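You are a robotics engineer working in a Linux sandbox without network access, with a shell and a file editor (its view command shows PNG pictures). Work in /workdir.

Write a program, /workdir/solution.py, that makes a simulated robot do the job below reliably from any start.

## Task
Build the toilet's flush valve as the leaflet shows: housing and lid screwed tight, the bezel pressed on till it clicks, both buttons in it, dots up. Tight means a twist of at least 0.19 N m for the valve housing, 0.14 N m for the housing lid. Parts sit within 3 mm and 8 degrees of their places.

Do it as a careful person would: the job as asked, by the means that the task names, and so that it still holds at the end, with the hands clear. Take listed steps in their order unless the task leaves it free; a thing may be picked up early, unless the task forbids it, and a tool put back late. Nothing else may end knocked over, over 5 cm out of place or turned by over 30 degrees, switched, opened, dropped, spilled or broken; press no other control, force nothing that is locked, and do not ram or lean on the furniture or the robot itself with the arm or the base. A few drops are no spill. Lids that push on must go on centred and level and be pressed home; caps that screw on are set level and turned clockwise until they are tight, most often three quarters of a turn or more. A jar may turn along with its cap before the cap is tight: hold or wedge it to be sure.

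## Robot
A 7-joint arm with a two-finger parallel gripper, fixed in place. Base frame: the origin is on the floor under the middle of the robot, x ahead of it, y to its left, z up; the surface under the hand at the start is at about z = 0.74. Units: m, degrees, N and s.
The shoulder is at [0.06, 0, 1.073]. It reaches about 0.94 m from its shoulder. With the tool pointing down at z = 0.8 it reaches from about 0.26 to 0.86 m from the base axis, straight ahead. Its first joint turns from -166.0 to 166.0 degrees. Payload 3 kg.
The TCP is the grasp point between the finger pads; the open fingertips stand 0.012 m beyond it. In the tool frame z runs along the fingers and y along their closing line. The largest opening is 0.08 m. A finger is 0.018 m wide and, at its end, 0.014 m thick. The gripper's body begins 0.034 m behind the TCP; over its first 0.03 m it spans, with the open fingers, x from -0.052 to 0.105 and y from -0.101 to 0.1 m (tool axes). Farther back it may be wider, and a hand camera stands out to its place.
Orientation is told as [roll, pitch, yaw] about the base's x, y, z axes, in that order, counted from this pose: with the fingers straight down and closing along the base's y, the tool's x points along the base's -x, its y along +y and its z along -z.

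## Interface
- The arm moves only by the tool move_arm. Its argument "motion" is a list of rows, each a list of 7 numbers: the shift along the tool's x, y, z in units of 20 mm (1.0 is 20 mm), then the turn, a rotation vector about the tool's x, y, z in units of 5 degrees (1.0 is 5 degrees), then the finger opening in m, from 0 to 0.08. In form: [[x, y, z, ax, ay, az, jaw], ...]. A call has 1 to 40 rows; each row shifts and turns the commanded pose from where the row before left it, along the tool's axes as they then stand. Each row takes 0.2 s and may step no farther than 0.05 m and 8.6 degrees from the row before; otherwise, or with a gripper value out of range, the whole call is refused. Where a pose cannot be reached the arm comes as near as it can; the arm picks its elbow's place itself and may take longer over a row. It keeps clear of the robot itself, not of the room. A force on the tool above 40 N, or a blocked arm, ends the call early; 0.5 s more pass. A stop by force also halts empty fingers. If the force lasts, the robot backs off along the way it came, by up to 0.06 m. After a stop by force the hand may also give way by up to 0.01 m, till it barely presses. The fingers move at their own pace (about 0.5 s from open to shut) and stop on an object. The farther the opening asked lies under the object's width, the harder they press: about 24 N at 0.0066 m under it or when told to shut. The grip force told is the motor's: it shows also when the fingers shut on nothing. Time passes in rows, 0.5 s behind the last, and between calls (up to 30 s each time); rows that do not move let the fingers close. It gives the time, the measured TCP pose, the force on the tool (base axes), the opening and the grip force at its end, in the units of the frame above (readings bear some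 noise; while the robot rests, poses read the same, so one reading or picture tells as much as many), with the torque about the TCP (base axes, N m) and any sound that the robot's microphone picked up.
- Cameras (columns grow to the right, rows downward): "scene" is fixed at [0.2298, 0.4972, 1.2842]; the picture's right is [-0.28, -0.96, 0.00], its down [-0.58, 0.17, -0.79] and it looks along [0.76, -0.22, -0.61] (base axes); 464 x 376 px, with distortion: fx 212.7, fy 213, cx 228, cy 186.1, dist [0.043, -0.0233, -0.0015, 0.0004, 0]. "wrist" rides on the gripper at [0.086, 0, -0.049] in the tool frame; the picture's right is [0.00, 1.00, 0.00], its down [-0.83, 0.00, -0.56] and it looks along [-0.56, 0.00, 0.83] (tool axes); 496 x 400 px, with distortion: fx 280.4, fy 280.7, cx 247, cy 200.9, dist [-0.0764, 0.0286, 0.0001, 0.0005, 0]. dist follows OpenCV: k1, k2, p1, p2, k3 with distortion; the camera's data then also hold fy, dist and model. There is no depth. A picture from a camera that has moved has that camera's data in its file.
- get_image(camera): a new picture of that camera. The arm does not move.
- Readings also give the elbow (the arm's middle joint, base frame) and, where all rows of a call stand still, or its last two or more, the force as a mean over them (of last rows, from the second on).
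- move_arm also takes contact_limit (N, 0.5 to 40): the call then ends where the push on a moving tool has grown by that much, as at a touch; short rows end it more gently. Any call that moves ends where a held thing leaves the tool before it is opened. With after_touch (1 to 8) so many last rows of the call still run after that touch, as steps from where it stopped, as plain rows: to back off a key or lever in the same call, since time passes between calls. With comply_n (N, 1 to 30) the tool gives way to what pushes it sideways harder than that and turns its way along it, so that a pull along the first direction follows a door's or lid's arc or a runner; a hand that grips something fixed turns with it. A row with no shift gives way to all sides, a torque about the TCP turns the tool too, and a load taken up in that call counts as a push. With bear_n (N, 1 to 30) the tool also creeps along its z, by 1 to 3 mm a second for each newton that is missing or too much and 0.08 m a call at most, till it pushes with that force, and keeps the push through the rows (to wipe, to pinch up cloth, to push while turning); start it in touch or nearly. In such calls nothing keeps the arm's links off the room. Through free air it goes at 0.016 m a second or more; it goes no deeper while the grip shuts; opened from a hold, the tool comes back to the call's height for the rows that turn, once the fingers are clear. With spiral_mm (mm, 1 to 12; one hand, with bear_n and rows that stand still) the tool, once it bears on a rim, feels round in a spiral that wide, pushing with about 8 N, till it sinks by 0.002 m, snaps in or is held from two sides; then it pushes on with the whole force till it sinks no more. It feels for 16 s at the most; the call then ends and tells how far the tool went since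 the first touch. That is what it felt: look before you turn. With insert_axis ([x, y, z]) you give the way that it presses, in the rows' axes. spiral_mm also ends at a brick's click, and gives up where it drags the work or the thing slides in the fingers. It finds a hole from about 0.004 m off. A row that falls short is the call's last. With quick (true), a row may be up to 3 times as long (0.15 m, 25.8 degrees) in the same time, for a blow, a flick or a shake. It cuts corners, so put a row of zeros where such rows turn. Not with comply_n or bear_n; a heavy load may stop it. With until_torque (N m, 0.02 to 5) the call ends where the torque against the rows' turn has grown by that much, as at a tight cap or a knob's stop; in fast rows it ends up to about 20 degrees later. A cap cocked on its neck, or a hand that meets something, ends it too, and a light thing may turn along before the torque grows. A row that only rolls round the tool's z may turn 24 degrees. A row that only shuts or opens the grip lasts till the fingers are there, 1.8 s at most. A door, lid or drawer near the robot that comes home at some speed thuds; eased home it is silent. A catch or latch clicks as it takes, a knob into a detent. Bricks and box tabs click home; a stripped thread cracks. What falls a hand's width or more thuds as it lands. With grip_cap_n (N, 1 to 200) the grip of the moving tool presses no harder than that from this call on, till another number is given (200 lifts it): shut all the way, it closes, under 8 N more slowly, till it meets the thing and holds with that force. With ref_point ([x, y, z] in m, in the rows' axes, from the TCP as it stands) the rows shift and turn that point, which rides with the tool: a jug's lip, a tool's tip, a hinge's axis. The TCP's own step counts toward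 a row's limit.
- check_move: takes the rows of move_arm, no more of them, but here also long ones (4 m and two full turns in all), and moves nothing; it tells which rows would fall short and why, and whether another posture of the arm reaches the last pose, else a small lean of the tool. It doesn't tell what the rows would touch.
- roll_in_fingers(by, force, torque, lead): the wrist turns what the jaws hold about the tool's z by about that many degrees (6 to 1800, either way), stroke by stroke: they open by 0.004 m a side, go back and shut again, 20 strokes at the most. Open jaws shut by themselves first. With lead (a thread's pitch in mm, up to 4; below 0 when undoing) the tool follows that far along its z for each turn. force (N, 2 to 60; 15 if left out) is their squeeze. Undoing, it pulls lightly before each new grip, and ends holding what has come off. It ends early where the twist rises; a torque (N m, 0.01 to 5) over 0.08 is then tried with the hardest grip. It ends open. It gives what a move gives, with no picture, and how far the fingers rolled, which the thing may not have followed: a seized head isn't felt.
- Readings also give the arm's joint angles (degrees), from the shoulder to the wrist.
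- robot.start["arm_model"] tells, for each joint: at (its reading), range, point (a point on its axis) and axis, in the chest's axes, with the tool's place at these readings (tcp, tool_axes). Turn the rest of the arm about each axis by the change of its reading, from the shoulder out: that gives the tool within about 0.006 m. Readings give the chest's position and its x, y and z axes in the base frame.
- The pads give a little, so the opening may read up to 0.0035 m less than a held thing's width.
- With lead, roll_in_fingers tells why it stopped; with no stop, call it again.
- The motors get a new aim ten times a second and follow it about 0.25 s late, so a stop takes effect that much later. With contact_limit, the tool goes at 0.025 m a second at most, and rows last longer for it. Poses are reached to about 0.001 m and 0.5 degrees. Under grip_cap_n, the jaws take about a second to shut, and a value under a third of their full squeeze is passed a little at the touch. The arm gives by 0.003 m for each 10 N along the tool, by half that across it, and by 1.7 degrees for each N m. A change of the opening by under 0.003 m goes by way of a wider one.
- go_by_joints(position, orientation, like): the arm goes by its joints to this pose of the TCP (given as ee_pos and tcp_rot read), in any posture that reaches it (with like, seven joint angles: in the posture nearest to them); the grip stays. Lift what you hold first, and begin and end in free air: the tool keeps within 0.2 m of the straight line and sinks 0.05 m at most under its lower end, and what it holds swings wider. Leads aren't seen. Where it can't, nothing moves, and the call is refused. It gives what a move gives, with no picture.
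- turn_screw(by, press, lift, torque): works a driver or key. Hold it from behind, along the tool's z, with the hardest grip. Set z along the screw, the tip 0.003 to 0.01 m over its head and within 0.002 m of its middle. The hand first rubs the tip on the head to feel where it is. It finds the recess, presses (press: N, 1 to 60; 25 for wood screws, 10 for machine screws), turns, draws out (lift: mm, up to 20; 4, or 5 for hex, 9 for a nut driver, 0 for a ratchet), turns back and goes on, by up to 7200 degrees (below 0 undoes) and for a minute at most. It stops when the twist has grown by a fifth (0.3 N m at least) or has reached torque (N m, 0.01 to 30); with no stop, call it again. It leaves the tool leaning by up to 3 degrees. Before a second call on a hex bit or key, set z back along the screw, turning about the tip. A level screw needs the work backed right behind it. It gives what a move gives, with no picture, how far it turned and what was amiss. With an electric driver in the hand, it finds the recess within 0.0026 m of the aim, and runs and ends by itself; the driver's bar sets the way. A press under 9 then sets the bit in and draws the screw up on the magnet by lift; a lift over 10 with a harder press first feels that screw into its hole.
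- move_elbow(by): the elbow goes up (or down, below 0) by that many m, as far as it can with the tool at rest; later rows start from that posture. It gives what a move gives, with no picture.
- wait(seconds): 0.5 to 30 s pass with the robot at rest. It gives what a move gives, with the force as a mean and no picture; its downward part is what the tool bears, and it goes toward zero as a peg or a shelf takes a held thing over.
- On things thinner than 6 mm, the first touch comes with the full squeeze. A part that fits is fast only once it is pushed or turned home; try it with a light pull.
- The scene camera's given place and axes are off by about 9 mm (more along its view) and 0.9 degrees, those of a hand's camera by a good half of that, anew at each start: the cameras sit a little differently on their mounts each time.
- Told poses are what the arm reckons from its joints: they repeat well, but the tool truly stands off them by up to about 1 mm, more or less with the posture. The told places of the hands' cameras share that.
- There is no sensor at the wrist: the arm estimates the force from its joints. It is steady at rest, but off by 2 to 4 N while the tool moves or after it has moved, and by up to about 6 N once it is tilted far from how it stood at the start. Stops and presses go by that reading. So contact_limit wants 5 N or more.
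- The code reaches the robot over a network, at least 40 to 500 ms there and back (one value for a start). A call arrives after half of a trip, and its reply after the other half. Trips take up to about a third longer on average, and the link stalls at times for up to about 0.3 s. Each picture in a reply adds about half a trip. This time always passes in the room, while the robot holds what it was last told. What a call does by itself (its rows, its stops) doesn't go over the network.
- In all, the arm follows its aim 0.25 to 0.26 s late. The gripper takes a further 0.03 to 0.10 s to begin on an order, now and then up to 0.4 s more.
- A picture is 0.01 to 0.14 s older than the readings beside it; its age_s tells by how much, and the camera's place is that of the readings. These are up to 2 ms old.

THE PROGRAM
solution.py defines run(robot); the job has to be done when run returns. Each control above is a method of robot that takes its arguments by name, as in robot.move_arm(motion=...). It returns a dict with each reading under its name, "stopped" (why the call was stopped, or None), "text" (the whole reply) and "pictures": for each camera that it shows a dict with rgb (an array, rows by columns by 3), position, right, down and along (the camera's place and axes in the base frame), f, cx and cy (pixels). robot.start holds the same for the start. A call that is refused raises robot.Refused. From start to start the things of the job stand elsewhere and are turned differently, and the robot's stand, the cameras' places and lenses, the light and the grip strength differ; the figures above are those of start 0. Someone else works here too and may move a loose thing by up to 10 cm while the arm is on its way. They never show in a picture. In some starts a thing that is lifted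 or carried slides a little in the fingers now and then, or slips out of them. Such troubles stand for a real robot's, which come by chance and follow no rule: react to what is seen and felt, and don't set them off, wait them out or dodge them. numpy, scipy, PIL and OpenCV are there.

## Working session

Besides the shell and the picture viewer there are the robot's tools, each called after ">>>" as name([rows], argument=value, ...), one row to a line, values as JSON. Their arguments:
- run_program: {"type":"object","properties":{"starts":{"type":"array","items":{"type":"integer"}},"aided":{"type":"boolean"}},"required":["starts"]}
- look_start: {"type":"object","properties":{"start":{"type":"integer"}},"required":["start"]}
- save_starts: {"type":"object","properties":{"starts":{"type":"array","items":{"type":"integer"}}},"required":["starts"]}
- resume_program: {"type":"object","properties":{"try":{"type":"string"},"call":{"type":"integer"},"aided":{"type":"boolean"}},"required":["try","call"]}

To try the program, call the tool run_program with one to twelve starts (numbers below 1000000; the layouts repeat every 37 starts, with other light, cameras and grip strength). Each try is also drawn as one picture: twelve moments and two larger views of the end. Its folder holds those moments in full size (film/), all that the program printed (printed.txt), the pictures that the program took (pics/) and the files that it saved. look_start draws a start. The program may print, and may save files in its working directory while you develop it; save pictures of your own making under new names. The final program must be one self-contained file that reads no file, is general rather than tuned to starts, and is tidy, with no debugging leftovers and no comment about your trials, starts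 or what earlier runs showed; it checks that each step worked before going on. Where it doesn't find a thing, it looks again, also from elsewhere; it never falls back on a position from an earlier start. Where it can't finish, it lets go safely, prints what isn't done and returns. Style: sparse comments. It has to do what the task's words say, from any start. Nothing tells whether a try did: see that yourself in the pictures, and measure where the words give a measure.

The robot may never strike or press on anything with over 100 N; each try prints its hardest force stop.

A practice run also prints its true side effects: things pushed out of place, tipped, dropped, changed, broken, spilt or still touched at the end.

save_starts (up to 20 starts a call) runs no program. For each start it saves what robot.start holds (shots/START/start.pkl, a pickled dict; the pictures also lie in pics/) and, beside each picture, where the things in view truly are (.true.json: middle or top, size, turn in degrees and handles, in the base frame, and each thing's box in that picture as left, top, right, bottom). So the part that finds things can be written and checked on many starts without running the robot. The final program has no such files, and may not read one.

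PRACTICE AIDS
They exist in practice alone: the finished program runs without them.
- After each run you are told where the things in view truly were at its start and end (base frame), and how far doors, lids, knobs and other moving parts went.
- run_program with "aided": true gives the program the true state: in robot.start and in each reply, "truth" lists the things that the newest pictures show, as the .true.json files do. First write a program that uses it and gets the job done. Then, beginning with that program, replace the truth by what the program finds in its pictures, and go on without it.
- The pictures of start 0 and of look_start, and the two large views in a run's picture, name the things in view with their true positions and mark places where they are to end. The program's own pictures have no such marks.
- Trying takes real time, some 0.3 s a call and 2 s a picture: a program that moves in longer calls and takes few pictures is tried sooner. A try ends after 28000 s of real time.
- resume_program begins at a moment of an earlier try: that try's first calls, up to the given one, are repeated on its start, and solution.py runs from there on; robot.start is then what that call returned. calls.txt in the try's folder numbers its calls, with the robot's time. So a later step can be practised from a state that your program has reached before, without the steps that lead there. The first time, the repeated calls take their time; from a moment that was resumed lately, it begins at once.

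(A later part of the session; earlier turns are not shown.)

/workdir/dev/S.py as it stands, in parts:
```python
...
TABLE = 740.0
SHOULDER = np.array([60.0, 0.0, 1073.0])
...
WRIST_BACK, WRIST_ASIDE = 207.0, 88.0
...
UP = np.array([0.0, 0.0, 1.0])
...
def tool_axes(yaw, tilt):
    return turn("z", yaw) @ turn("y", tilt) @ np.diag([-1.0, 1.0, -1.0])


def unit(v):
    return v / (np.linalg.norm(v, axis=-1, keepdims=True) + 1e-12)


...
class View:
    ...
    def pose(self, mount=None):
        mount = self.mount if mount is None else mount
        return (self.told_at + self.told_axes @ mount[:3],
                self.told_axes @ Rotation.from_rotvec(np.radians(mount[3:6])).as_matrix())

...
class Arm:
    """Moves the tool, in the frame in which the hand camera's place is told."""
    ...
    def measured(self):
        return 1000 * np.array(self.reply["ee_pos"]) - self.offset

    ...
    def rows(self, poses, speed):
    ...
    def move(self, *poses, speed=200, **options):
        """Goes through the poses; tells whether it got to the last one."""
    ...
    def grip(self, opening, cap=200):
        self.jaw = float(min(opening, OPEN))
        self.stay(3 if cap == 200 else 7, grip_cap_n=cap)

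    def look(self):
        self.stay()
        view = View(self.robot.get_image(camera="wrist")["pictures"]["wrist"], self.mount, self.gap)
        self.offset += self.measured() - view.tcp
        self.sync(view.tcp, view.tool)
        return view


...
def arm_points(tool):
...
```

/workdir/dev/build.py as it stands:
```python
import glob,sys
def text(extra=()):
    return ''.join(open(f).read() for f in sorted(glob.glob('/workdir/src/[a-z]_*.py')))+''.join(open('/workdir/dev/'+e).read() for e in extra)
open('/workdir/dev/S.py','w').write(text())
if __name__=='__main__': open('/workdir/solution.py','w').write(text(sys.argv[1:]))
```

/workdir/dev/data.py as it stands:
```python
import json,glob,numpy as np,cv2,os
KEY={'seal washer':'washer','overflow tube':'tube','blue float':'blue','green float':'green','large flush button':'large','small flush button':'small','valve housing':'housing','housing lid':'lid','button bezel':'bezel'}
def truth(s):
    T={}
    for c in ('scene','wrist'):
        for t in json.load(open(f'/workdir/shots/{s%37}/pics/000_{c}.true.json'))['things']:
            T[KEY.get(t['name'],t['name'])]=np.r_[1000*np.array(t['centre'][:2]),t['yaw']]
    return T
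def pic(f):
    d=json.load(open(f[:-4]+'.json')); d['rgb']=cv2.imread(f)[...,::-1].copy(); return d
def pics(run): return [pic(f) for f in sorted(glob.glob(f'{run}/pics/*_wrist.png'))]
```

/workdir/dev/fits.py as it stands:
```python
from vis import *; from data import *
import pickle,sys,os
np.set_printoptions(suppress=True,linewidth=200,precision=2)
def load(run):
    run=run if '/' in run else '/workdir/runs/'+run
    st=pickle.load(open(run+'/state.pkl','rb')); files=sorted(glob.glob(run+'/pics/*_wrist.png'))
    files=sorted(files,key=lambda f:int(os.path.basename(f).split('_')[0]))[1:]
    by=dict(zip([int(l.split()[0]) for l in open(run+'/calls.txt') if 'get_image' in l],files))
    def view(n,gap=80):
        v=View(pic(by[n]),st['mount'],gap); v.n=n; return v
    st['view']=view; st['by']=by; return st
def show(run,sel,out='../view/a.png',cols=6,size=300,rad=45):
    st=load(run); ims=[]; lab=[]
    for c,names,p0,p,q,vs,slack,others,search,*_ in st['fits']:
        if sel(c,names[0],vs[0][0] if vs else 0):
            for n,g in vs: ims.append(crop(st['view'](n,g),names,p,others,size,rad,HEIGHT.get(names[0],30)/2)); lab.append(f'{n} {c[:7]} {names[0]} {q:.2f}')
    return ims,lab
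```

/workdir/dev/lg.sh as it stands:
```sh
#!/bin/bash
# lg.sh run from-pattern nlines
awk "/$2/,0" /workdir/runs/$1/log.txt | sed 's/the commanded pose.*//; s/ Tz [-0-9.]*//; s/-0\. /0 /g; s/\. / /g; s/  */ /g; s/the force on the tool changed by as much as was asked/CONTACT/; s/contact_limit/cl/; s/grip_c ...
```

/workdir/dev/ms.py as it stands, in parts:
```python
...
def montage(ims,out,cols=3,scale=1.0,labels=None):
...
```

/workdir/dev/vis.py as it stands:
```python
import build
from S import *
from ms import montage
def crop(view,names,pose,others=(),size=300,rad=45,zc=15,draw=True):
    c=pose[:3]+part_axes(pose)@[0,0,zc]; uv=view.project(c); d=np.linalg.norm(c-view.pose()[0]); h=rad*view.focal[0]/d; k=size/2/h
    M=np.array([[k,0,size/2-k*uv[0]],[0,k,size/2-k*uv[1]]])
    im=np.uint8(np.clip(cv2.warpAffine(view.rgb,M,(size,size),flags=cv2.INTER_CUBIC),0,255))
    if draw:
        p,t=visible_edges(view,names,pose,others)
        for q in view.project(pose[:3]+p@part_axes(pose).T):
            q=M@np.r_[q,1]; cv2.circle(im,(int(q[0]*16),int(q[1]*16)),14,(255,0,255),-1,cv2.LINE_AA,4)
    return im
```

```bash
cd /workdir; ls runs | tail -30; ls runs/014_start1 runs/014_start1/film; for s in 1 23 2 4 9; do echo == $s; grep -n "left the tool\|gap 0\.\|gap -0" runs/014_start$s/log.txt | head -3 | cut -c1-330; done
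```

```text
011_start10
011_start11
011_start15
011_start2
011_start3
011_start4
011_start5
011_start6
011_start7
011_start8
011_start9
012_start3
013_start0
013_start15
013_start23
013_start29
013_start3
013_start6
014_start1
014_start10
014_start11
014_start2
014_start23
014_start29
014_start4
014_start5
014_start6
014_start7
014_start8
014_start9
runs/014_start1:
calls.txt
film
film.png
log.txt
pics
printed.txt
solution.py
state.pkl

runs/014_start1/film:
00_0s.png
01_11s.png
02_30s.png
03_43s.png
04_56s.png
05_101s.png
06_118s.png
07_141s.png
08_159s.png
09_186s.png
10_245s.png
11_270s.png
== 1
87:  #99 t=150 mv1  [598.8 100.7 908.1] [ 1. -0. 21.] F [0. 1. 0.] Tz -0.12 gap 0.0 20.3 stopped in row 1: the held thing left the tool; the commanded pose is now the measured one
== 23
73:  #89 t=143 mv16  [599.2 200.8 908.4] [ 0.  0. 10.] F [ 1. -1. -1.] Tz 0.0 gap 0.0 27.6 
== 2
323:  #338 t=593 mv40  [673.  301.5 789.2] [ 0.  0. 41.] F [ 1. -2.  1.] Tz -0.02 gap 0.0 16.9 stopped in row 22: the held thing left the tool; the commanded pose is now the measured one
== 4
407:  #396 t=568 mv15  [570.  416.9 879.1] [-0. -0. 90.] F [-0.  0.  1.] Tz -0.05 gap 0.0 24.1 stopped in row 9: the held thing left the tool; the commanded pose is now the measured one
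== 9
367:  #369 t=540 mv21  [519.4 -40.5 926.5] [  0.   0. -90.] F [ 1.  0. -1.] Tz -0.22 gap 0.0 19.1 stopped in row 16: the held thing left the tool; the commanded pose is now the measured one
```

```bash
cd /workdir; dev/lg.sh 014_start1 "> add tube" 45 190
```

```text
> add tube 
> pick tube 
 #80 t=130 stay {'cap': 200} [600 99.7 861.1] [ 0 0 131.] F [ 1 0 1.] gap 37.4 0.1 
 #81 t=133 mv16 [ 697.8 -115.8 878.9] [ 0 0 20.] F [-1 1 1.] gap 37.4 0.0 
> notice 
 noticed tube[ 697.9 -115.2 0 ]
 #84 t=135 mv1 [ 697.6 -114.5 868.4] [ 0 0 20.] F [0 2 2.] gap 37.4 0.0 
 #85 t=138 mv2 {'cl': 12} [ 698.1 -115.2 813.2] [ 0 0 20.] F [0 0 2.] gap 37.4 0.0 
 fit@refit #87 ['tube'] d [-0.54 -0.07 0 0 0 0 ] q=0.47
 #88 t=140 mv1 {'cl': 12} [ 697 -115.8 813.6] [ 0 0 20.] F [0 0 1.] gap 37.4 0.1 
 #89 t=141 stay {'cap': 200} [ 697 -115.7 813.6] [ 0 0 20.] F [0 1 1.] gap 20.2 28.0 
 fit@close_on #91 ['tube'] d [ 0.26 0.35 -0.16 0 0 0 ] q=0.45
 fit@close_on #91 ['tube'] d [ 0.26 0.35 -0.16 0 0 0 ] q=0.45
 #92 t=143 mv2 [ 696.6 -115.2 833.9] [ 0 0 20.] F [ 1 0 -2.] gap 19.7 27.8 
> insert tube 
 #93 t=147 mv12 [599.9 98.7 910.2] [0 0 20.] F [ 2 -4 0.] gap 20.2 28.4 
 fit@look_at_hold #95 ['tube'] d [ 0.01 0 0 0 0 0 ] q=0.03
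 fit@look_at_hold #95 ['tube'] d [ 0.66 0.11 0.07 0 -0.29 0 ] q=0.03
 fit@look_at_hold #95 ['tube'] d [-4.37 -1.77 1.99 0 3.93 0 ] q=0.06
 fit@line_up #95 ['base'] d [ 0.02 0.16 0 0 0 0 ] q=0.44
 #96 t=148 mv1 [598.8 100.5 909.2] [0 0 20.] F [ 2 -3 1.] gap 20.2 28.4 
 fit@look_at_hold #98 ['tube'] d [ 0.04 -0.01 0 0 -0.01 0 ] q=0.04
 fit@look_at_hold #98 ['tube'] d [ 0.7 0.19 0.06 0 -0.62 0 ] q=0.06
 fit@look_at_hold #98 ['tube'] d [ 6 2.45 1.29 0 -4.8 0 ] q=0.06
 fit@line_up #98 ['base'] d [-0.24 0.01 0 0 0 0 ] q=0.43
 #99 t=150 mv1 [598.8 100.7 908.1] [ 1 0 21.] F [0 1 0.] gap 0.0 20.3 stopped in row 1: the held thing left the tool; 
 #100 t=152 stay {'cap': 200} [598.9 100.6 908.1] [ 0 0 21.] F [0 0 0.] gap 80.0 0.1 
> search tube 
 #101 t=154 mv8 [ 585.8 97.7 1004.9] [ 0 22 11.] F [ 1 0 -0.] gap 80.0 0.0 
 #104 t=159 mv14 [ 601.2 88.1 1003.6] [ 0 22 101.] F [-1 1 -0.] gap 80.0 0.1 
 #107 t=163 mv14 [ 611.4 102.7 1004.3] [ 0 22 -169.] F [-1 0 1.] gap 80.0 0.0 
> notice 
 noticed green[727.2 53.9 0 ] blue[428.8 320.6 0 ] housing[378.5 140 0 ] bezel[577 226.1 347.9] lid[ 544.7 -115.6 0 ] small[637.4 219.6 177.9]
 #110 t=175 mv16 [ 389.9 345.8 1032.4] [ 0 20 87.] F [-1 0 0.] gap 80.0 0.1 
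 #113 t=179 mv12 [ 523.2 85.9 1032.6] [ 0 20 11.] F [-1 0 0.] gap 80.0 0.1 
 #116 t=183 mv12 [ 490.1 -204 1032.6] [ 0 20 -66.] F [0 1 1.] gap 80.0 0.1 
 #119 t=186 mv8 [ 702.2 -226.4 1025.4] [ 0 12 -19.] F [0 0 2.] gap 80.0 0.0 
 #122 t=190 mv11 [ 729 124.9 1027.1] [ 0 12 11.] F [0 0 0.] gap 80.0 0.1 
 #125 t=194 mv10 [ 577.7 442.9 1025.8] [ 0 12 40.] F [1 1 1.] gap 80.0 0.1 
 #128 t=201 mv25 [ 648.8 502.6 1033.7] [ 0 25 -140.] F [-1 -1 1.] gap 80.0 0.1 
 #131 t=205 mv12 [ 821.4 142.3 1034.6] [ 0 25 -169.] F [-1 1 -1.] gap 80.0 0.0 
 #134 t=209 mv12 [ 789.4 -257.9 1034 ] [ 0 25 160.] F [-1 0 -0.] gap 80.0 0.0 
> notice 
 noticed green[727.3 54 0 ] blue[429 320.3 0 ] housing[379 139.9 0 ] bezel[577.2 226.1 348.2] large[ 596.7 -213.3 209.1] lid[ 544.6 -115.7 0 ] small[637.5 219.5 178 ]
 #137 t=232 mv31 [ 238.5 -372.4 1024.8] [ 0 22 -65.] F [0 -1 2.] gap 80.0 0.1 
```

```bash
cd /workdir/dev; cat > g1.py <<'E'
from fits import *
st=load('014_start1')
ims=[np.uint8(st['view'](n).rgb) for n in (91,95,98,103,106,109)]
montage(ims,'../view/a.png',3,1.0,[91,95,98,103,106,109])
E
python3 g1.py && echo ok; cat ../runs/014_start1/printed.txt
```

```text
ok
<run_path>.Trouble: the tube is not to be found
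```

View /workdir/view/a.png

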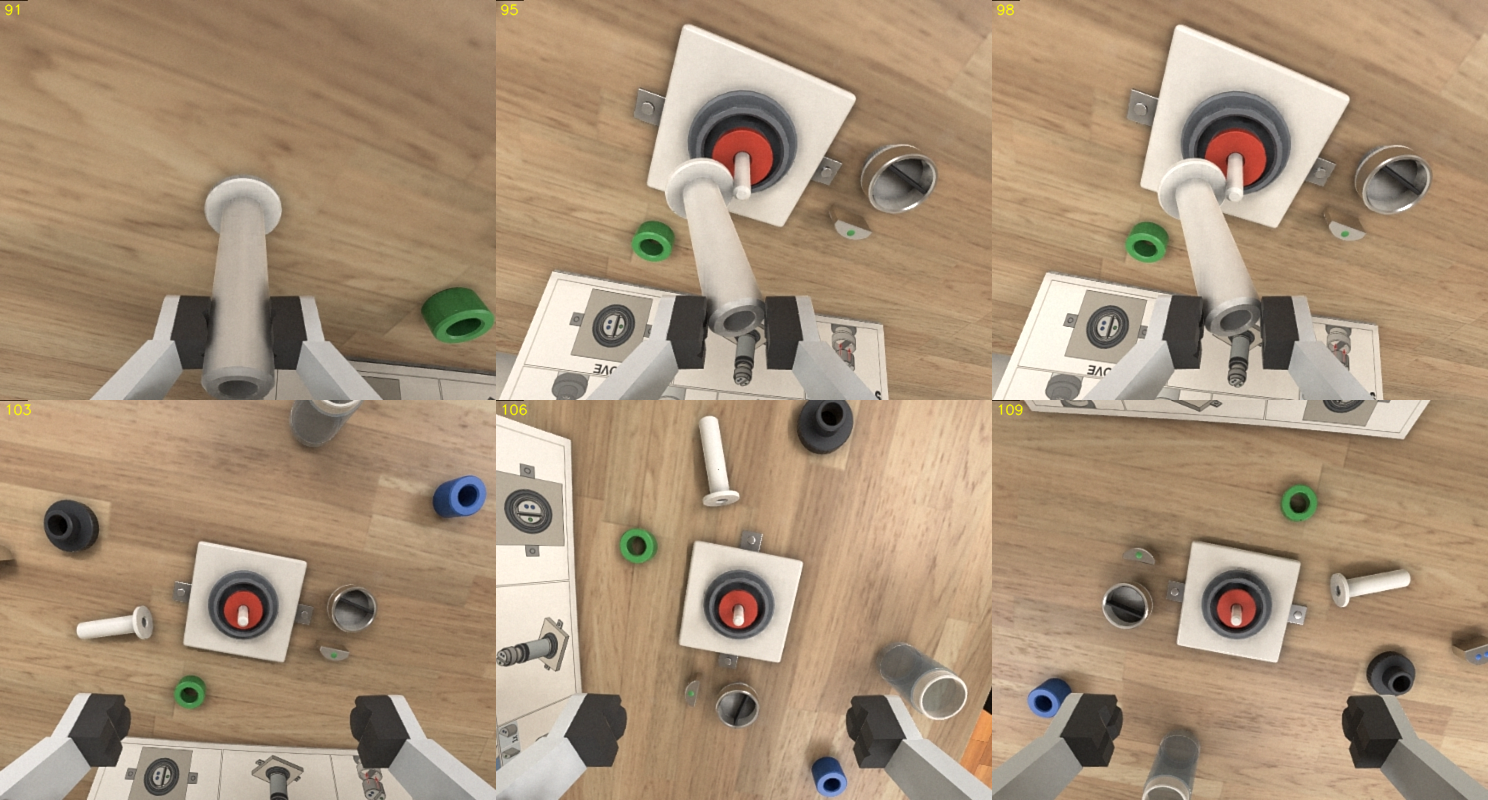

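```bash
cd /workdir/dev; cat > g2.py <<'E'
from fits import *
ims=[];lab=[]
for run,n0,p in (('014_start2',338,None),('014_start4',396,None),('014_start9',369,(526,-19))):
    st=load(run); ns=[n for n in st['by'] if n>n0][:3]
    for n in ns: ims.append(np.uint8(st['view'](n).rgb)); lab.append(f'{run} {n}')
montage(ims,'../view/a.png',3,1.0,lab)
E
python3 g2.py && echo ok; cd ..; for r in runs/01[34]_*; do grep -h "look_at_hold" $r/log.txt | awk -v r=$r '{q=substr($NF,3); n=$2; if(n!=last){ if(last!="" && best>1.2*first+0.03) print r, bl, "first",first; first=q; best=q; bl=$0; last=n} else if(q>best){best=q; bl=$0}} END{if(best>1.2*first+0.03) print r, bl, "first",first}'; done | sed 's/  */ /g' | cut -c1-150
```

```text
ok
runs/013_start0 fit@look_at_hold #406 ['large'] d [-0.36 2.28 -2.99 0. -2.59 0. ] q=0.35 first 0.22
runs/013_start15 fit@look_at_hold #473 ['large'] d [ 0.37 1.38 -0.76 -0. 1.67 -0. ] q=0.51 first 0.36
runs/013_start23 fit@look_at_hold #347 ['bezel'] d [ 1.68 0.15 -3.07 0. 3.56 -0.54] q=0.28 first 0.20
runs/013_start29 fit@look_at_hold #403 ['small'] d [ 3.04 -2.1 -3.52 0. -7.57 0. ] q=0.38 first 0.19
runs/013_start3 fit@look_at_hold #357 ['small'] d [ 1.27 2.14 -1.68 -0. 3.22 -0. ] q=0.52 first 0.34
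runs/013_start6 fit@look_at_hold #385 ['small'] d [ 0.77 0.68 -0.13 0. 5.44 0. ] q=0.63 first 0.46
runs/014_start29 fit@look_at_hold #246 ['lid'] d [ 0.05 0.02 -1.51 0. -0.3 0. ] q=0.60 first 0.13
runs/014_start29 fit@look_at_hold #351 ['small'] d [ 3.93 -2.54 -3.22 0. -6.52 0. ] q=0.51 first 0.31
runs/014_start4 fit@look_at_hold #344 ['bezel'] d [-0.03 -0.17 -1.94 0. 0.91 1.1 ] q=0.59 first 0.09
runs/014_start4 fit@look_at_hold #379 ['small'] d [ 1.02 -0.32 -0.83 -0. -1.21 -0. ] q=0.46 first 0.34
runs/014_start5 fit@look_at_hold #178 ['housing'] d [ 0.11 0.15 -4.27 0. -0.24 0. ] q=0.31 first 0.11
runs/014_start5 fit@look_at_hold #190 ['housing'] d [-0.17 -0.71 -4. -0. 0.6 0. ] q=0.19 first 0.09
runs/014_start5 fit@look_at_hold #193 ['housing'] d [ 0.33 0.93 -0.21 -0. -1.02 0. ] q=0.32 first 0.19
runs/014_start5 fit@look_at_hold #350 ['bezel'] d [ 0.11 -0.59 -5.06 0. -0.54 -0.81] q=0.64 first 0.07
```

View /workdir/view/a.png

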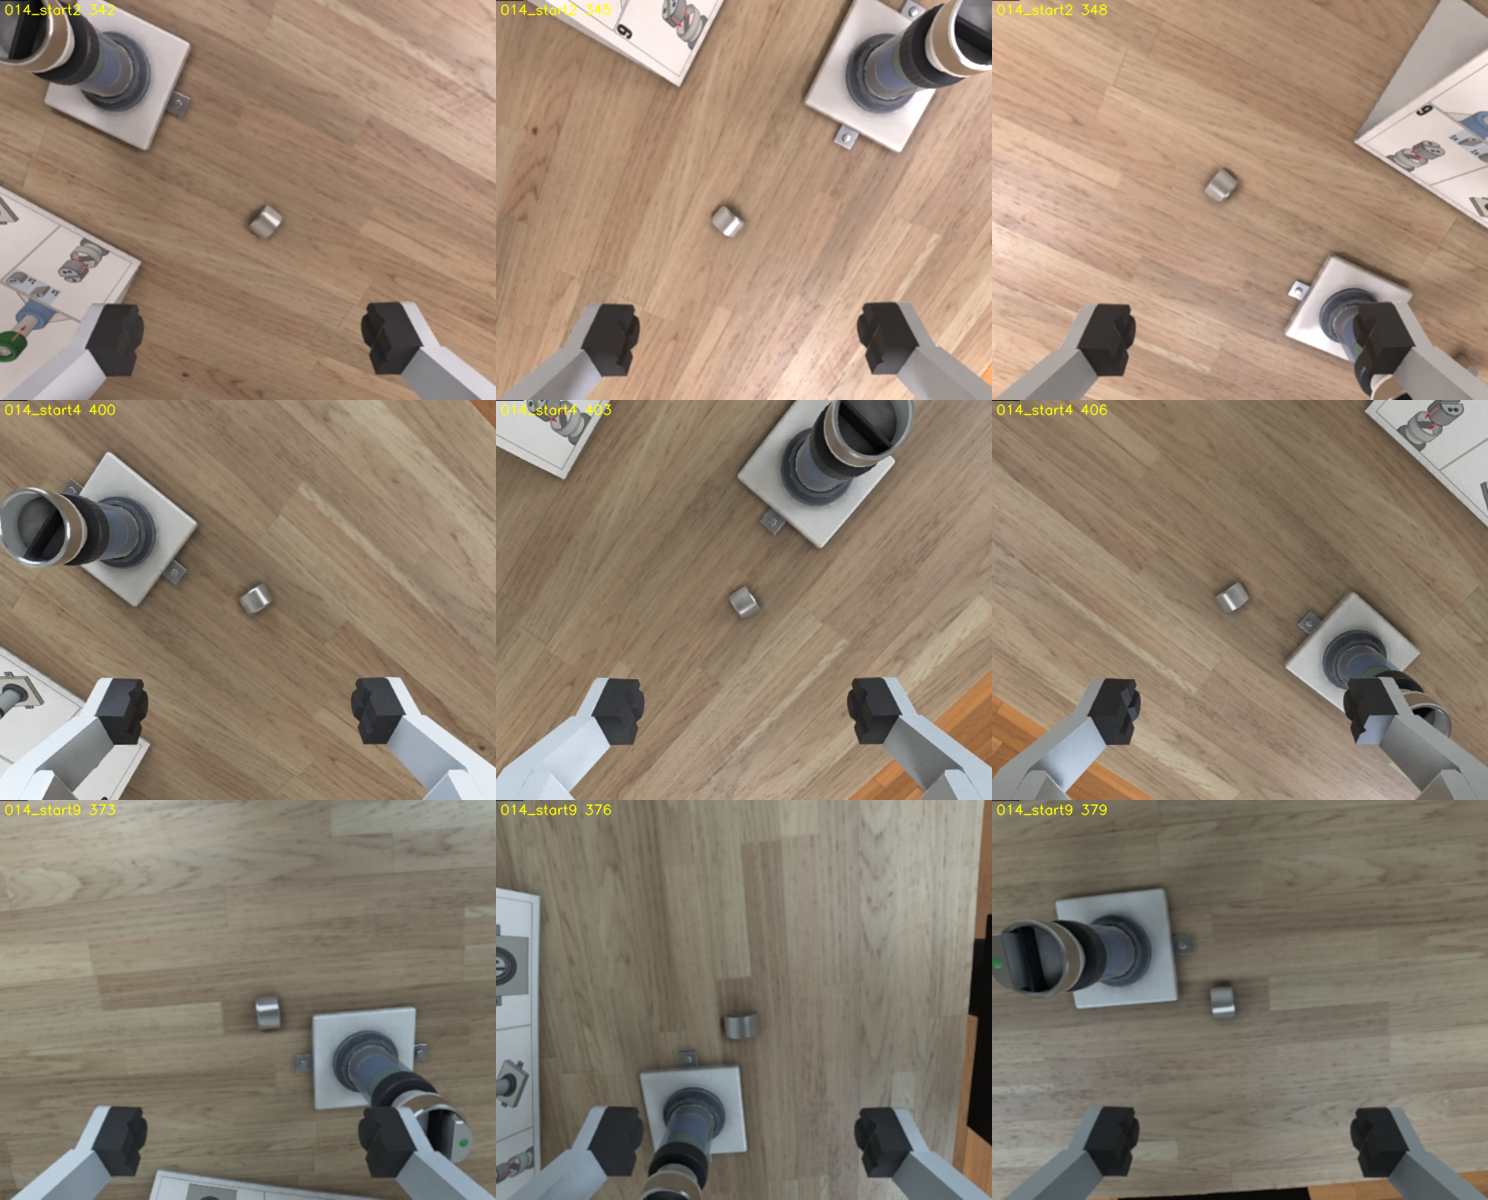

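```bash
cd /workdir; dev/lg.sh 014_start7 "> add large" 14 330; grep "base \[" runs/014_start7/log.txt; ls runs/014_start7/film; grep -n "leant" runs/014_start7/log.txt | head -1 | cut -c1-600
```

```text
> add large 
> pick large 
> pick large {'any_way': True}
 #363 t=593 stay {'cap': 200} [600.1 215.7 940.6] [0 0 10.] F [ 1 0 1.] gap 58.0 0.1 
 #364 t=596 mv10 [756.3 109.6 835.2] [ 0 -15 -30.] F [2 0 2.] gap 58.0 0.1 
> notice 
 noticed large[760.5 105.9 330.7]
 #367 t=598 mv1 [754 109.8 824.2] [ 0 -15 -30.] F [ 3 -2 1.] gap 58.0 0.1 
 #368 t=601 mv2 {'cl': 12} [758.5 108.6 785.5] [ 1 -15 -30.] F [1 1 2.] gap 58.0 0.1 the forearm leant on something, up to 43 N | hardest press of base, trunk or arm so far: 41 N | stops so far: 1 | stopped in row 2: the arm was blocked (forearm on something outside); 
 #369 t=603 stay {'cap': 200} [758.5 108.6 785.5] [ 1 -15 -30.] F [1 1 2.] gap 58.0 0.1 the forearm leant on something, up to 12 N | hardest press of base, trunk or arm so far: 41 N | stops so far: 1
 #370 t=604 mv2 [758.2 110 848.7] [ 0 -15 -30.] F [2 0 0.] gap 58.0 0.0 the forearm leant on something, up to 11 N | hardest press of base, trunk or arm so far: 41 N | stops so far: 1
 #371 t=605 stay {'cap': 200} [758.3 110 848.4] [ 0 -15 -30.] F [2 0 1.] gap 58.0 0.1 hardest press of base, trunk or arm so far: 41 N | stops so far: 1
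 #372 t=607 mv3 [754.2 110.3 832.7] [ 0 -15 -29.] F [ 2 -2 1.] gap 58.0 0.1 hardest press of base, trunk or arm so far: 41 N | stops so far: 1
 #373 t=608 stay [753.7 110 832.3] [ 0 -15 -29.] F [ 1 -1 2.] gap 58.0 0.0 hardest press of base, trunk or arm so far: 41 N | stops so far: 1
    base [599.6  200.58 740.42   0.    -0.    -0.06] leaflet [832.   200.    -8.79] mount [ 5.6  -3.18 -0.37 -0.1   0.13 -0.26] cpu 39.021379258
00_0s.png
01_23s.png
02_52s.png
03_106s.png
04_138s.png
05_173s.png
06_228s.png
07_287s.png
08_356s.png
09_441s.png
10_547s.png
11_658s.png
373:  #368 t=601 mv2 {'contact_limit': 12} [758.5 108.6 785.5] [  1. -15. -30.] F [1. 1. 2.] Tz -0.11 gap 58.0 0.1 the forearm leant on something, up to 43 N | hardest press of base, trunk or arm so far: 41 N | stops so far: 1 | stopped in row 2: the arm was blocked (forearm on something outside); the commanded pose is now the measured one
```

View /workdir/runs/014_start7/film.png

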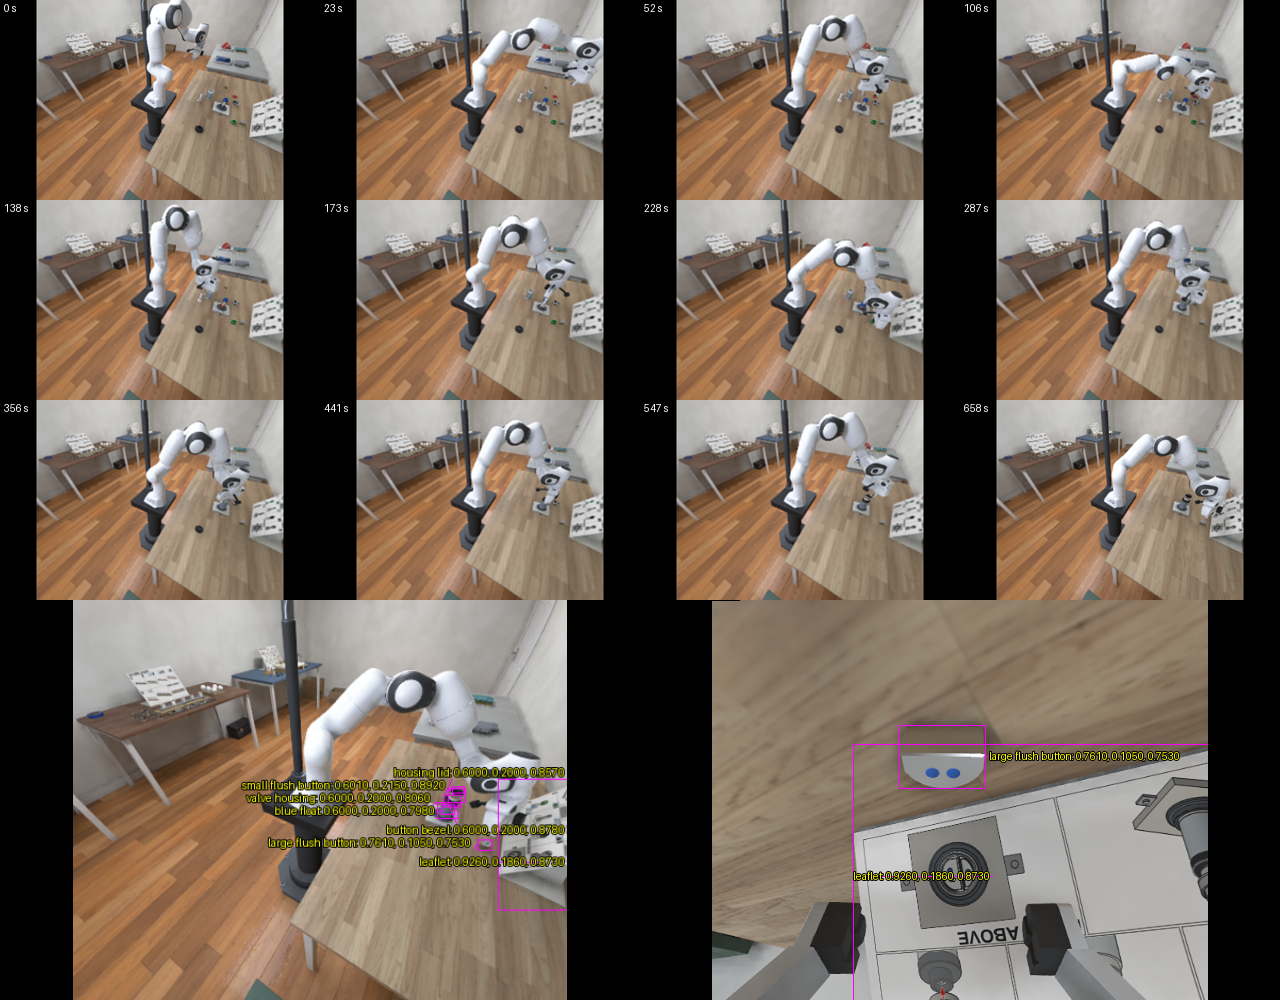

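```bash
cd /workdir/dev; python3 - <<'E'
from data import *
import pickle
np.set_printoptions(suppress=True,precision=3,linewidth=200)
for s in (0,3):
    print(s,{k:v.round().tolist() for k,v in truth(s).items()})
st=pickle.load(open('/workdir/shots/0/start.pkl','rb')); print(st['arm_model'])
E
tail -3 ../runs/014_start7/calls.txt; cat exp_rest.py | head -30
```

```text
0 {'washer': [584.0, 14.0, 7.0], 'tube': [637.0, 313.0, -166.0], 'blue': [546.0, 519.0, -157.0], 'green': [557.0, 272.0, -138.0], 'large': [777.0, -94.0, -15.0], 'small': [639.0, 376.0, -132.0], 'housing': [778.0, -8.0, 154.0], 'lid': [783.0, 217.0, 145.0], 'bezel': [775.0, 363.0, 35.0]}
3 {'washer': [725.0, 175.0, 167.0], 'tube': [674.0, 271.0, 20.0], 'blue': [512.0, 252.0, 67.0], 'green': [618.0, -144.0, -101.0], 'large': [717.0, -34.0, 72.0], 'small': [507.0, 416.0, 48.0], 'housing': [473.0, 97.0, -161.0], 'lid': [779.0, -194.0, 167.0], 'bezel': [752.0, 332.0, 112.0]}
{'at': [2.18, -11.6, -0.06, 138.24, -0.04, 53.34, 2.1], 'range': [[-164.0, 164.0], [-99.0, 99.0], [-164.0, 164.0], [6.0, 174.0], [-164.0, 164.0], [-33.0, 179.0], [-209.0, 119.0]], 'point': [[0.06, 0.0, 0.0], [0.06, 0.0, 0.0], [-0.0035, -0.0024, 0.3096], [0.0773, 0.0006, 0.3261], [0.4344, 0.0139, 0.1632], [0.4344, 0.0139, 0.1632], [0.5224, 0.0171, 0.0562]], 'axis': [[0.0, 0.0, 1.0], [-0.038, 0.9993, 0.0], [-0.2009, -0.0076, 0.9796], [-0.0371, 0.9993, 0.0002], [0.8018, 0.0299, -0.5968], [-0.0375, 0.9993, -0.0004], [0.0003, -0.0004, -1.0]], 'slides': [False, False, False, False, False, False, False], 'tcp': [0.5224, 0.0171, -0.0438], 'tool_axes': [[-1.0, -0.0008, -0.0003], [-0.0008, 1.0, -0.0004], [0.0003, -0.0004, -1.0]]}
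408 655.4 s move_arm
409 656.7 s move_arm
410 657.9 s move_arm
import numpy as np, cv2, pickle
from scipy.spatial.transform import Rotation as Rot
R0=np.diag([-1.,1,-1])
def rpy2R(r): return Rot.from_euler('xyz',r,degrees=True).as_matrix()@R0
def R2rpy(R): return Rot.from_matrix(R@R0).as_euler('xyz',degrees=True)
def ray(p,uv):
    K=np.array([[p['f'],0,p['cx']],[0,p['fy'],p['cy']],[0,0,1]])
    n=cv2.undistortPoints(np.array(uv,float).reshape(-1,1,2),K,np.array(p['dist'],float)).reshape(-1,2)
    d=n[:,:1]*np.array(p['right'])+n[:,1:]*np.array(p['down'])+np.array(p['along'])
    return d
def onz(p,uv,z):
    d=ray(p,uv); o=np.array(p['position'])
    return o+d*((z-o[2])/d[:,2:])
class Arm:
    def __init__(s,robot):
        s.r=robot; s.last=robot.start; s.p=np.array(robot.start['ee_pos']); s.R=rpy2R(robot.start['tcp_rot']); s.jaw=0.08; s.log=[]
    def rows(s,p,R,jaw,step=0.04,ang=8):
        dp=np.array(p)-s.p; rv=Rot.from_matrix(s.R.T@R).as_rotvec()
        n=int(max(1,np.ceil(np.linalg.norm(dp)/step),np.ceil(np.degrees(np.linalg.norm(rv))/ang)))
        out=[]; Rc=s.R
        for i in range(n):
            out.append([*(Rc.T@dp/n/0.02),*(np.degrees(rv)/n/5),jaw]); Rc=Rc@Rot.from_rotvec(rv/n).as_matrix()
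        return [[float(x) for x in r] for r in out]
    def go(s,p,R=None,jaw=None,step=0.04,ang=8,hold=1,**k):
        R=s.R if R is None else R; s.jaw=s.jaw if jaw is None else jaw
        rows=s.rows(p,R,s.jaw,step,ang)+[[0,0,0,0,0,0,s.jaw]]*hold
        while rows:
            s.last=s.r.move_arm(motion=rows[:40],**k); rows=rows[40:]
            if s.last['stopped']: break
        if s.last['stopped'] or np.linalg.norm(np.array(s.last['ee_pos'])-p)>0.004:
```

View /workdir/runs/014_start7/film/11_658s.png

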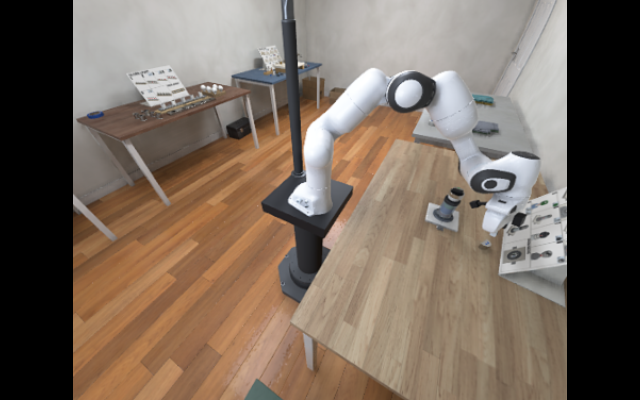

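```bash
cd /workdir/dev; cat > x_env.py <<'E'

np.set_printoptions(suppress=True, linewidth=200, precision=1)
def run(robot):
    arm=Arm(robot); arm.look(); arm.grip(40)
    spot=np.array([520.,-130,TABLE])
    def extra(r): return ' | '.join(l for l in r['text'].split('\n') if 'stopped' in l or 'leant' in l or 'reach' in l)[:130]
    for yaw,tilts in ((-90,(0,35,45,55,65,75)),(90,(-20,-30,-40,-50))):
        arm.move(np.r_[arm.pose[:2],TABLE+200,arm.pose[3],0]); arm.move(np.r_[spot+200*UP,yaw,0])
        for t in tilts:
            ok=arm.move(np.r_[spot+90*UP,yaw,t]); arm.look()
            arm.move(np.r_[spot+5*UP,yaw,t],contact_limit=7)
            r=arm.reply; print(yaw,t,ok,'z',round(arm.measured()[2]-TABLE,1),np.array(r['wrist_force']),np.array(r['torque']).round(2).tolist(),np.array(r['joint angles']).round(),extra(r))
            arm.move(np.r_[spot+90*UP,yaw,t])
    arm.move(np.r_[spot+200*UP,90,0])
    for goal in ([*(spot+30*UP),0,55],[*(spot+30*UP),220,55],[900,0,800,90,0]):
        r=robot.check_move(motion=arm.rows([np.array(goal,float)],250)); print({k:v for k,v in r.items() if k!='pictures'})
E
python3 build.py x_env.py
```

```text
(no output)
```

>>> run_program(starts=[0])

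```text
start 0: the program ran to its end; ended at 87 s after 61 calls; force stops 0; side effects: none; picture: runs/015_start0/film.png
truly, at the start (base frame, m): seal washer middle [0.584, 0.014, 0.744], turned 7.0 degrees; overflow tube middle [0.637, 0.313, 0.784], turned -166.0 degrees; blue float middle [0.546, 0.519, 0.755], turned -157.0 degrees; green float middle [0.557, 0.272, 0.75], turned -138.0 degrees; large flush button middle [0.777, -0.094, 0.753], turned -15.0 degrees; small flush button middle [0.639, 0.376, 0.753], turned -132.0 degrees; valve housing middle [0.778, -0.008, 0.786], turned 154.0 degrees; housing lid middle [0.783, 0.217, 0.757], turned 145.0 degrees; button bezel middle [0.775, 0.363, 0.757], turned 35.0 degrees
truly, at the end (base frame, m): seal washer middle [0.584, 0.014, 0.744], turned 7.0 degrees; overflow tube middle [0.637, 0.313, 0.784], turned -166.0 degrees; blue float middle [0.546, 0.519, 0.755], turned -157.0 degrees; green float middle [0.557, 0.272, 0.75], turned -138.0 degrees; large flush button middle [0.777, -0.094, 0.753], turned -15.0 degrees; small flush button middle [0.639, 0.376, 0.753], turned -132.0 degrees; valve housing middle [0.778, -0.008, 0.786], turned 154.0 degrees; housing lid middle [0.783, 0.217, 0.757], turned 145.0 degrees; button bezel middle [0.775, 0.363, 0.757], turned 35.0 degrees
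rue z 14.9 [1.  1.4 2.7] [-0.25, 0.18, 0.07] [-29.  33.   5. 126.  42.  46.  30.] stopped in row 3: the force on the tool changed by as much as was asked; the commanded pose now lies on the row's line, as far alo
-90 45 True z 15.0 [-1.8  2.7  2.4] [-0.33, 0.08, -0.1] [-32.  36.   5. 121.  45.  56.  26.] stopped in row 3: the force on the tool changed by as much as was asked; the commanded pose now lies on the row's line, as far alo
-90 55 True z 16.1 [0.  3.6 1.9] [-0.42, -0.03, -0.07] [-35.  40.   5. 116.  46.  66.  23.] stopped in row 3: the force on the tool changed by as much as was asked; the commanded pose now lies on the row's line, as far alo
-90 65 True z 28.1 [-2.1  4.5  5.5] [-0.75, 0.22, -0.34] [-38.  44.   5. 112.  47.  78.  22.] stopped in row 3: the force on the tool changed by as much as was asked; the commanded pose now lies on the row's line, as far alo
-90 75 True z 37.9 [0.  4.2 1.6] [-0.31, 0.17, -0.06] [-41.  48.   6. 107.  48.  87.  22.] stopped in row 3: the force on the tool changed by as much as was asked; the commanded pose now lies on the row's line, as far alo
90 -20 True z 14.9 [-1.9  1.1  2.1] [-0.28, -0.15, -0.02] [ -27.   29.    8.  132.   31.   29. -139.] stopped in row 3: the force on the tool changed by as much as was asked; the commanded pose now lies on the row's line, as far alo
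90 -30 True z 15.1 [-0.1  2.4  2. ] [-0.34, 0.19, 0.08] [ -32.   32.   10.  128.   37.   39. -146.] stopped in row 3: the force on the tool changed by as much as was asked; the commanded pose now lies on the row's line, as far alo
90 -40 True z 24.0 [-0.4  2.1  1.9] [-0.24, 0.17, 0.04] [ -36.   33.   10.  125.   40.   50. -150.] stopped in row 3: the force on the tool changed by as much as was asked; the commanded pose now lies on the row's line, as far alo
90 -50 True z 41.7 [0.9 3.1 1.7] [-0.42, 0.15, 0.09] [ -40.   35.   11.  121.   42.   61. -152.] stopped in row 2: the force on the tool changed by as much as was asked; the commanded pose now lies on the row's line, as far alo
{'stopped': None, 'text': 'every row is in reach', 'every row is in reach': ''}
{'stopped': None, 'text': 'every row is in reach', 'every row is in reach': ''}
{'stopped': None, 'text': 'would fall short: row 9 (row 9: the arm is stretched; short by 0.038 m and 0.0 degrees; no clear posture reaches the last pose from here)', 'would fall short': 'row 9 (row 9: the arm is stretched; short by 0.038 m and 0.0 degrees; no clear posture reaches the last pose from here)'}
```

```bash
cd /workdir/dev; cat > fk.py <<'E'
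import build,pickle
from S import *
np.set_printoptions(suppress=True,precision=0,linewidth=200)
M=pickle.load(open('/workdir/shots/0/start.pkl','rb'))['arm_model']
def fk(q):
    P=1000*np.array(M['point']+[M['tcp']])+[0,0,1073]; A=np.array(M['axis']+list(M['tool_axes']))
    for i in range(7):
        R=Rotation.from_rotvec(np.radians(q[i]-M['at'][i])*A[i]).as_matrix(); o=P[i].copy()
        P[i+1:]=(P[i+1:]-o)@R.T+o; A[i+1:]=A[i+1:]@R.T
    return P,A
def ap2(tool,k):
    way = tool_axes(*tool[3:])[:, 2]
    flange = tool[:3] - WRIST_BACK * way
    back = SHOULDER + k*UP - flange
    return flange + WRIST_ASIDE * unit(back - (back @ way) * way)
if __name__=='__main__':
  for yaw,t,z,q in ((-90,35,15,(-29,33,5,126,42,46,30)),(-90,55,16,(-35,40,5,116,46,66,23)),(-90,75,38,(-41,48,6,107,48,87,22)),(90,-30,15,(-32,32,10,128,37,39,-146)),(90,-50,42,(-40,35,11,121,42,61,-152))):
    P,A=fk(q); tool=np.r_[520,-130,740+z,yaw,t]; f,w,e=arm_points(tool)
    print(P[7],'wrist',P[5],'model',w,ap2(tool,200),ap2(tool,300),'elbow',P[3],e,'j6 axis',100*A[5])
E
python3 fk.py
```

```text
[ 518. -130.  751.] wrist [ 476. -187.  965.] model [ 445. -210.  951.] [ 454. -201.  958.] [ 458. -198.  960.] elbow [ 274. -111. 1293.] [ 273. -116. 1292.] j6 axis [87. 40. 28.]
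[ 527. -133.  759.] wrist [ 490. -252.  946.] model [ 449. -270.  917.] [ 460. -262.  928.] [ 465. -260.  931.] elbow [ 282. -147. 1262.] [ 283. -155. 1254.] j6 axis [91. 24. 33.]
[ 522. -130.  777.] wrist [ 489. -307.  912.] model [ 448. -317.  880.] [ 461. -313.  895.] [ 467. -312.  899.] elbow [ 284. -184. 1223.] [ 288. -186. 1214.] j6 axis [92. 11. 37.]
[ 523. -128.  753.] wrist [ 474. -169.  968.] model [ 444. -195.  957.] [ 452. -186.  962.] [ 455. -182.  964.] elbow [ 268. -113. 1298.] [ 271. -107. 1298.] j6 axis [83. 49. 28.]
[ 520. -130.  779.] wrist [ 479. -238.  972.] model [ 447. -257.  952.] [ 458. -249.  963.] [ 463. -246.  966.] elbow [ 260. -147. 1285.] [ 269. -139. 1282.] j6 axis [89. 29. 36.]
```

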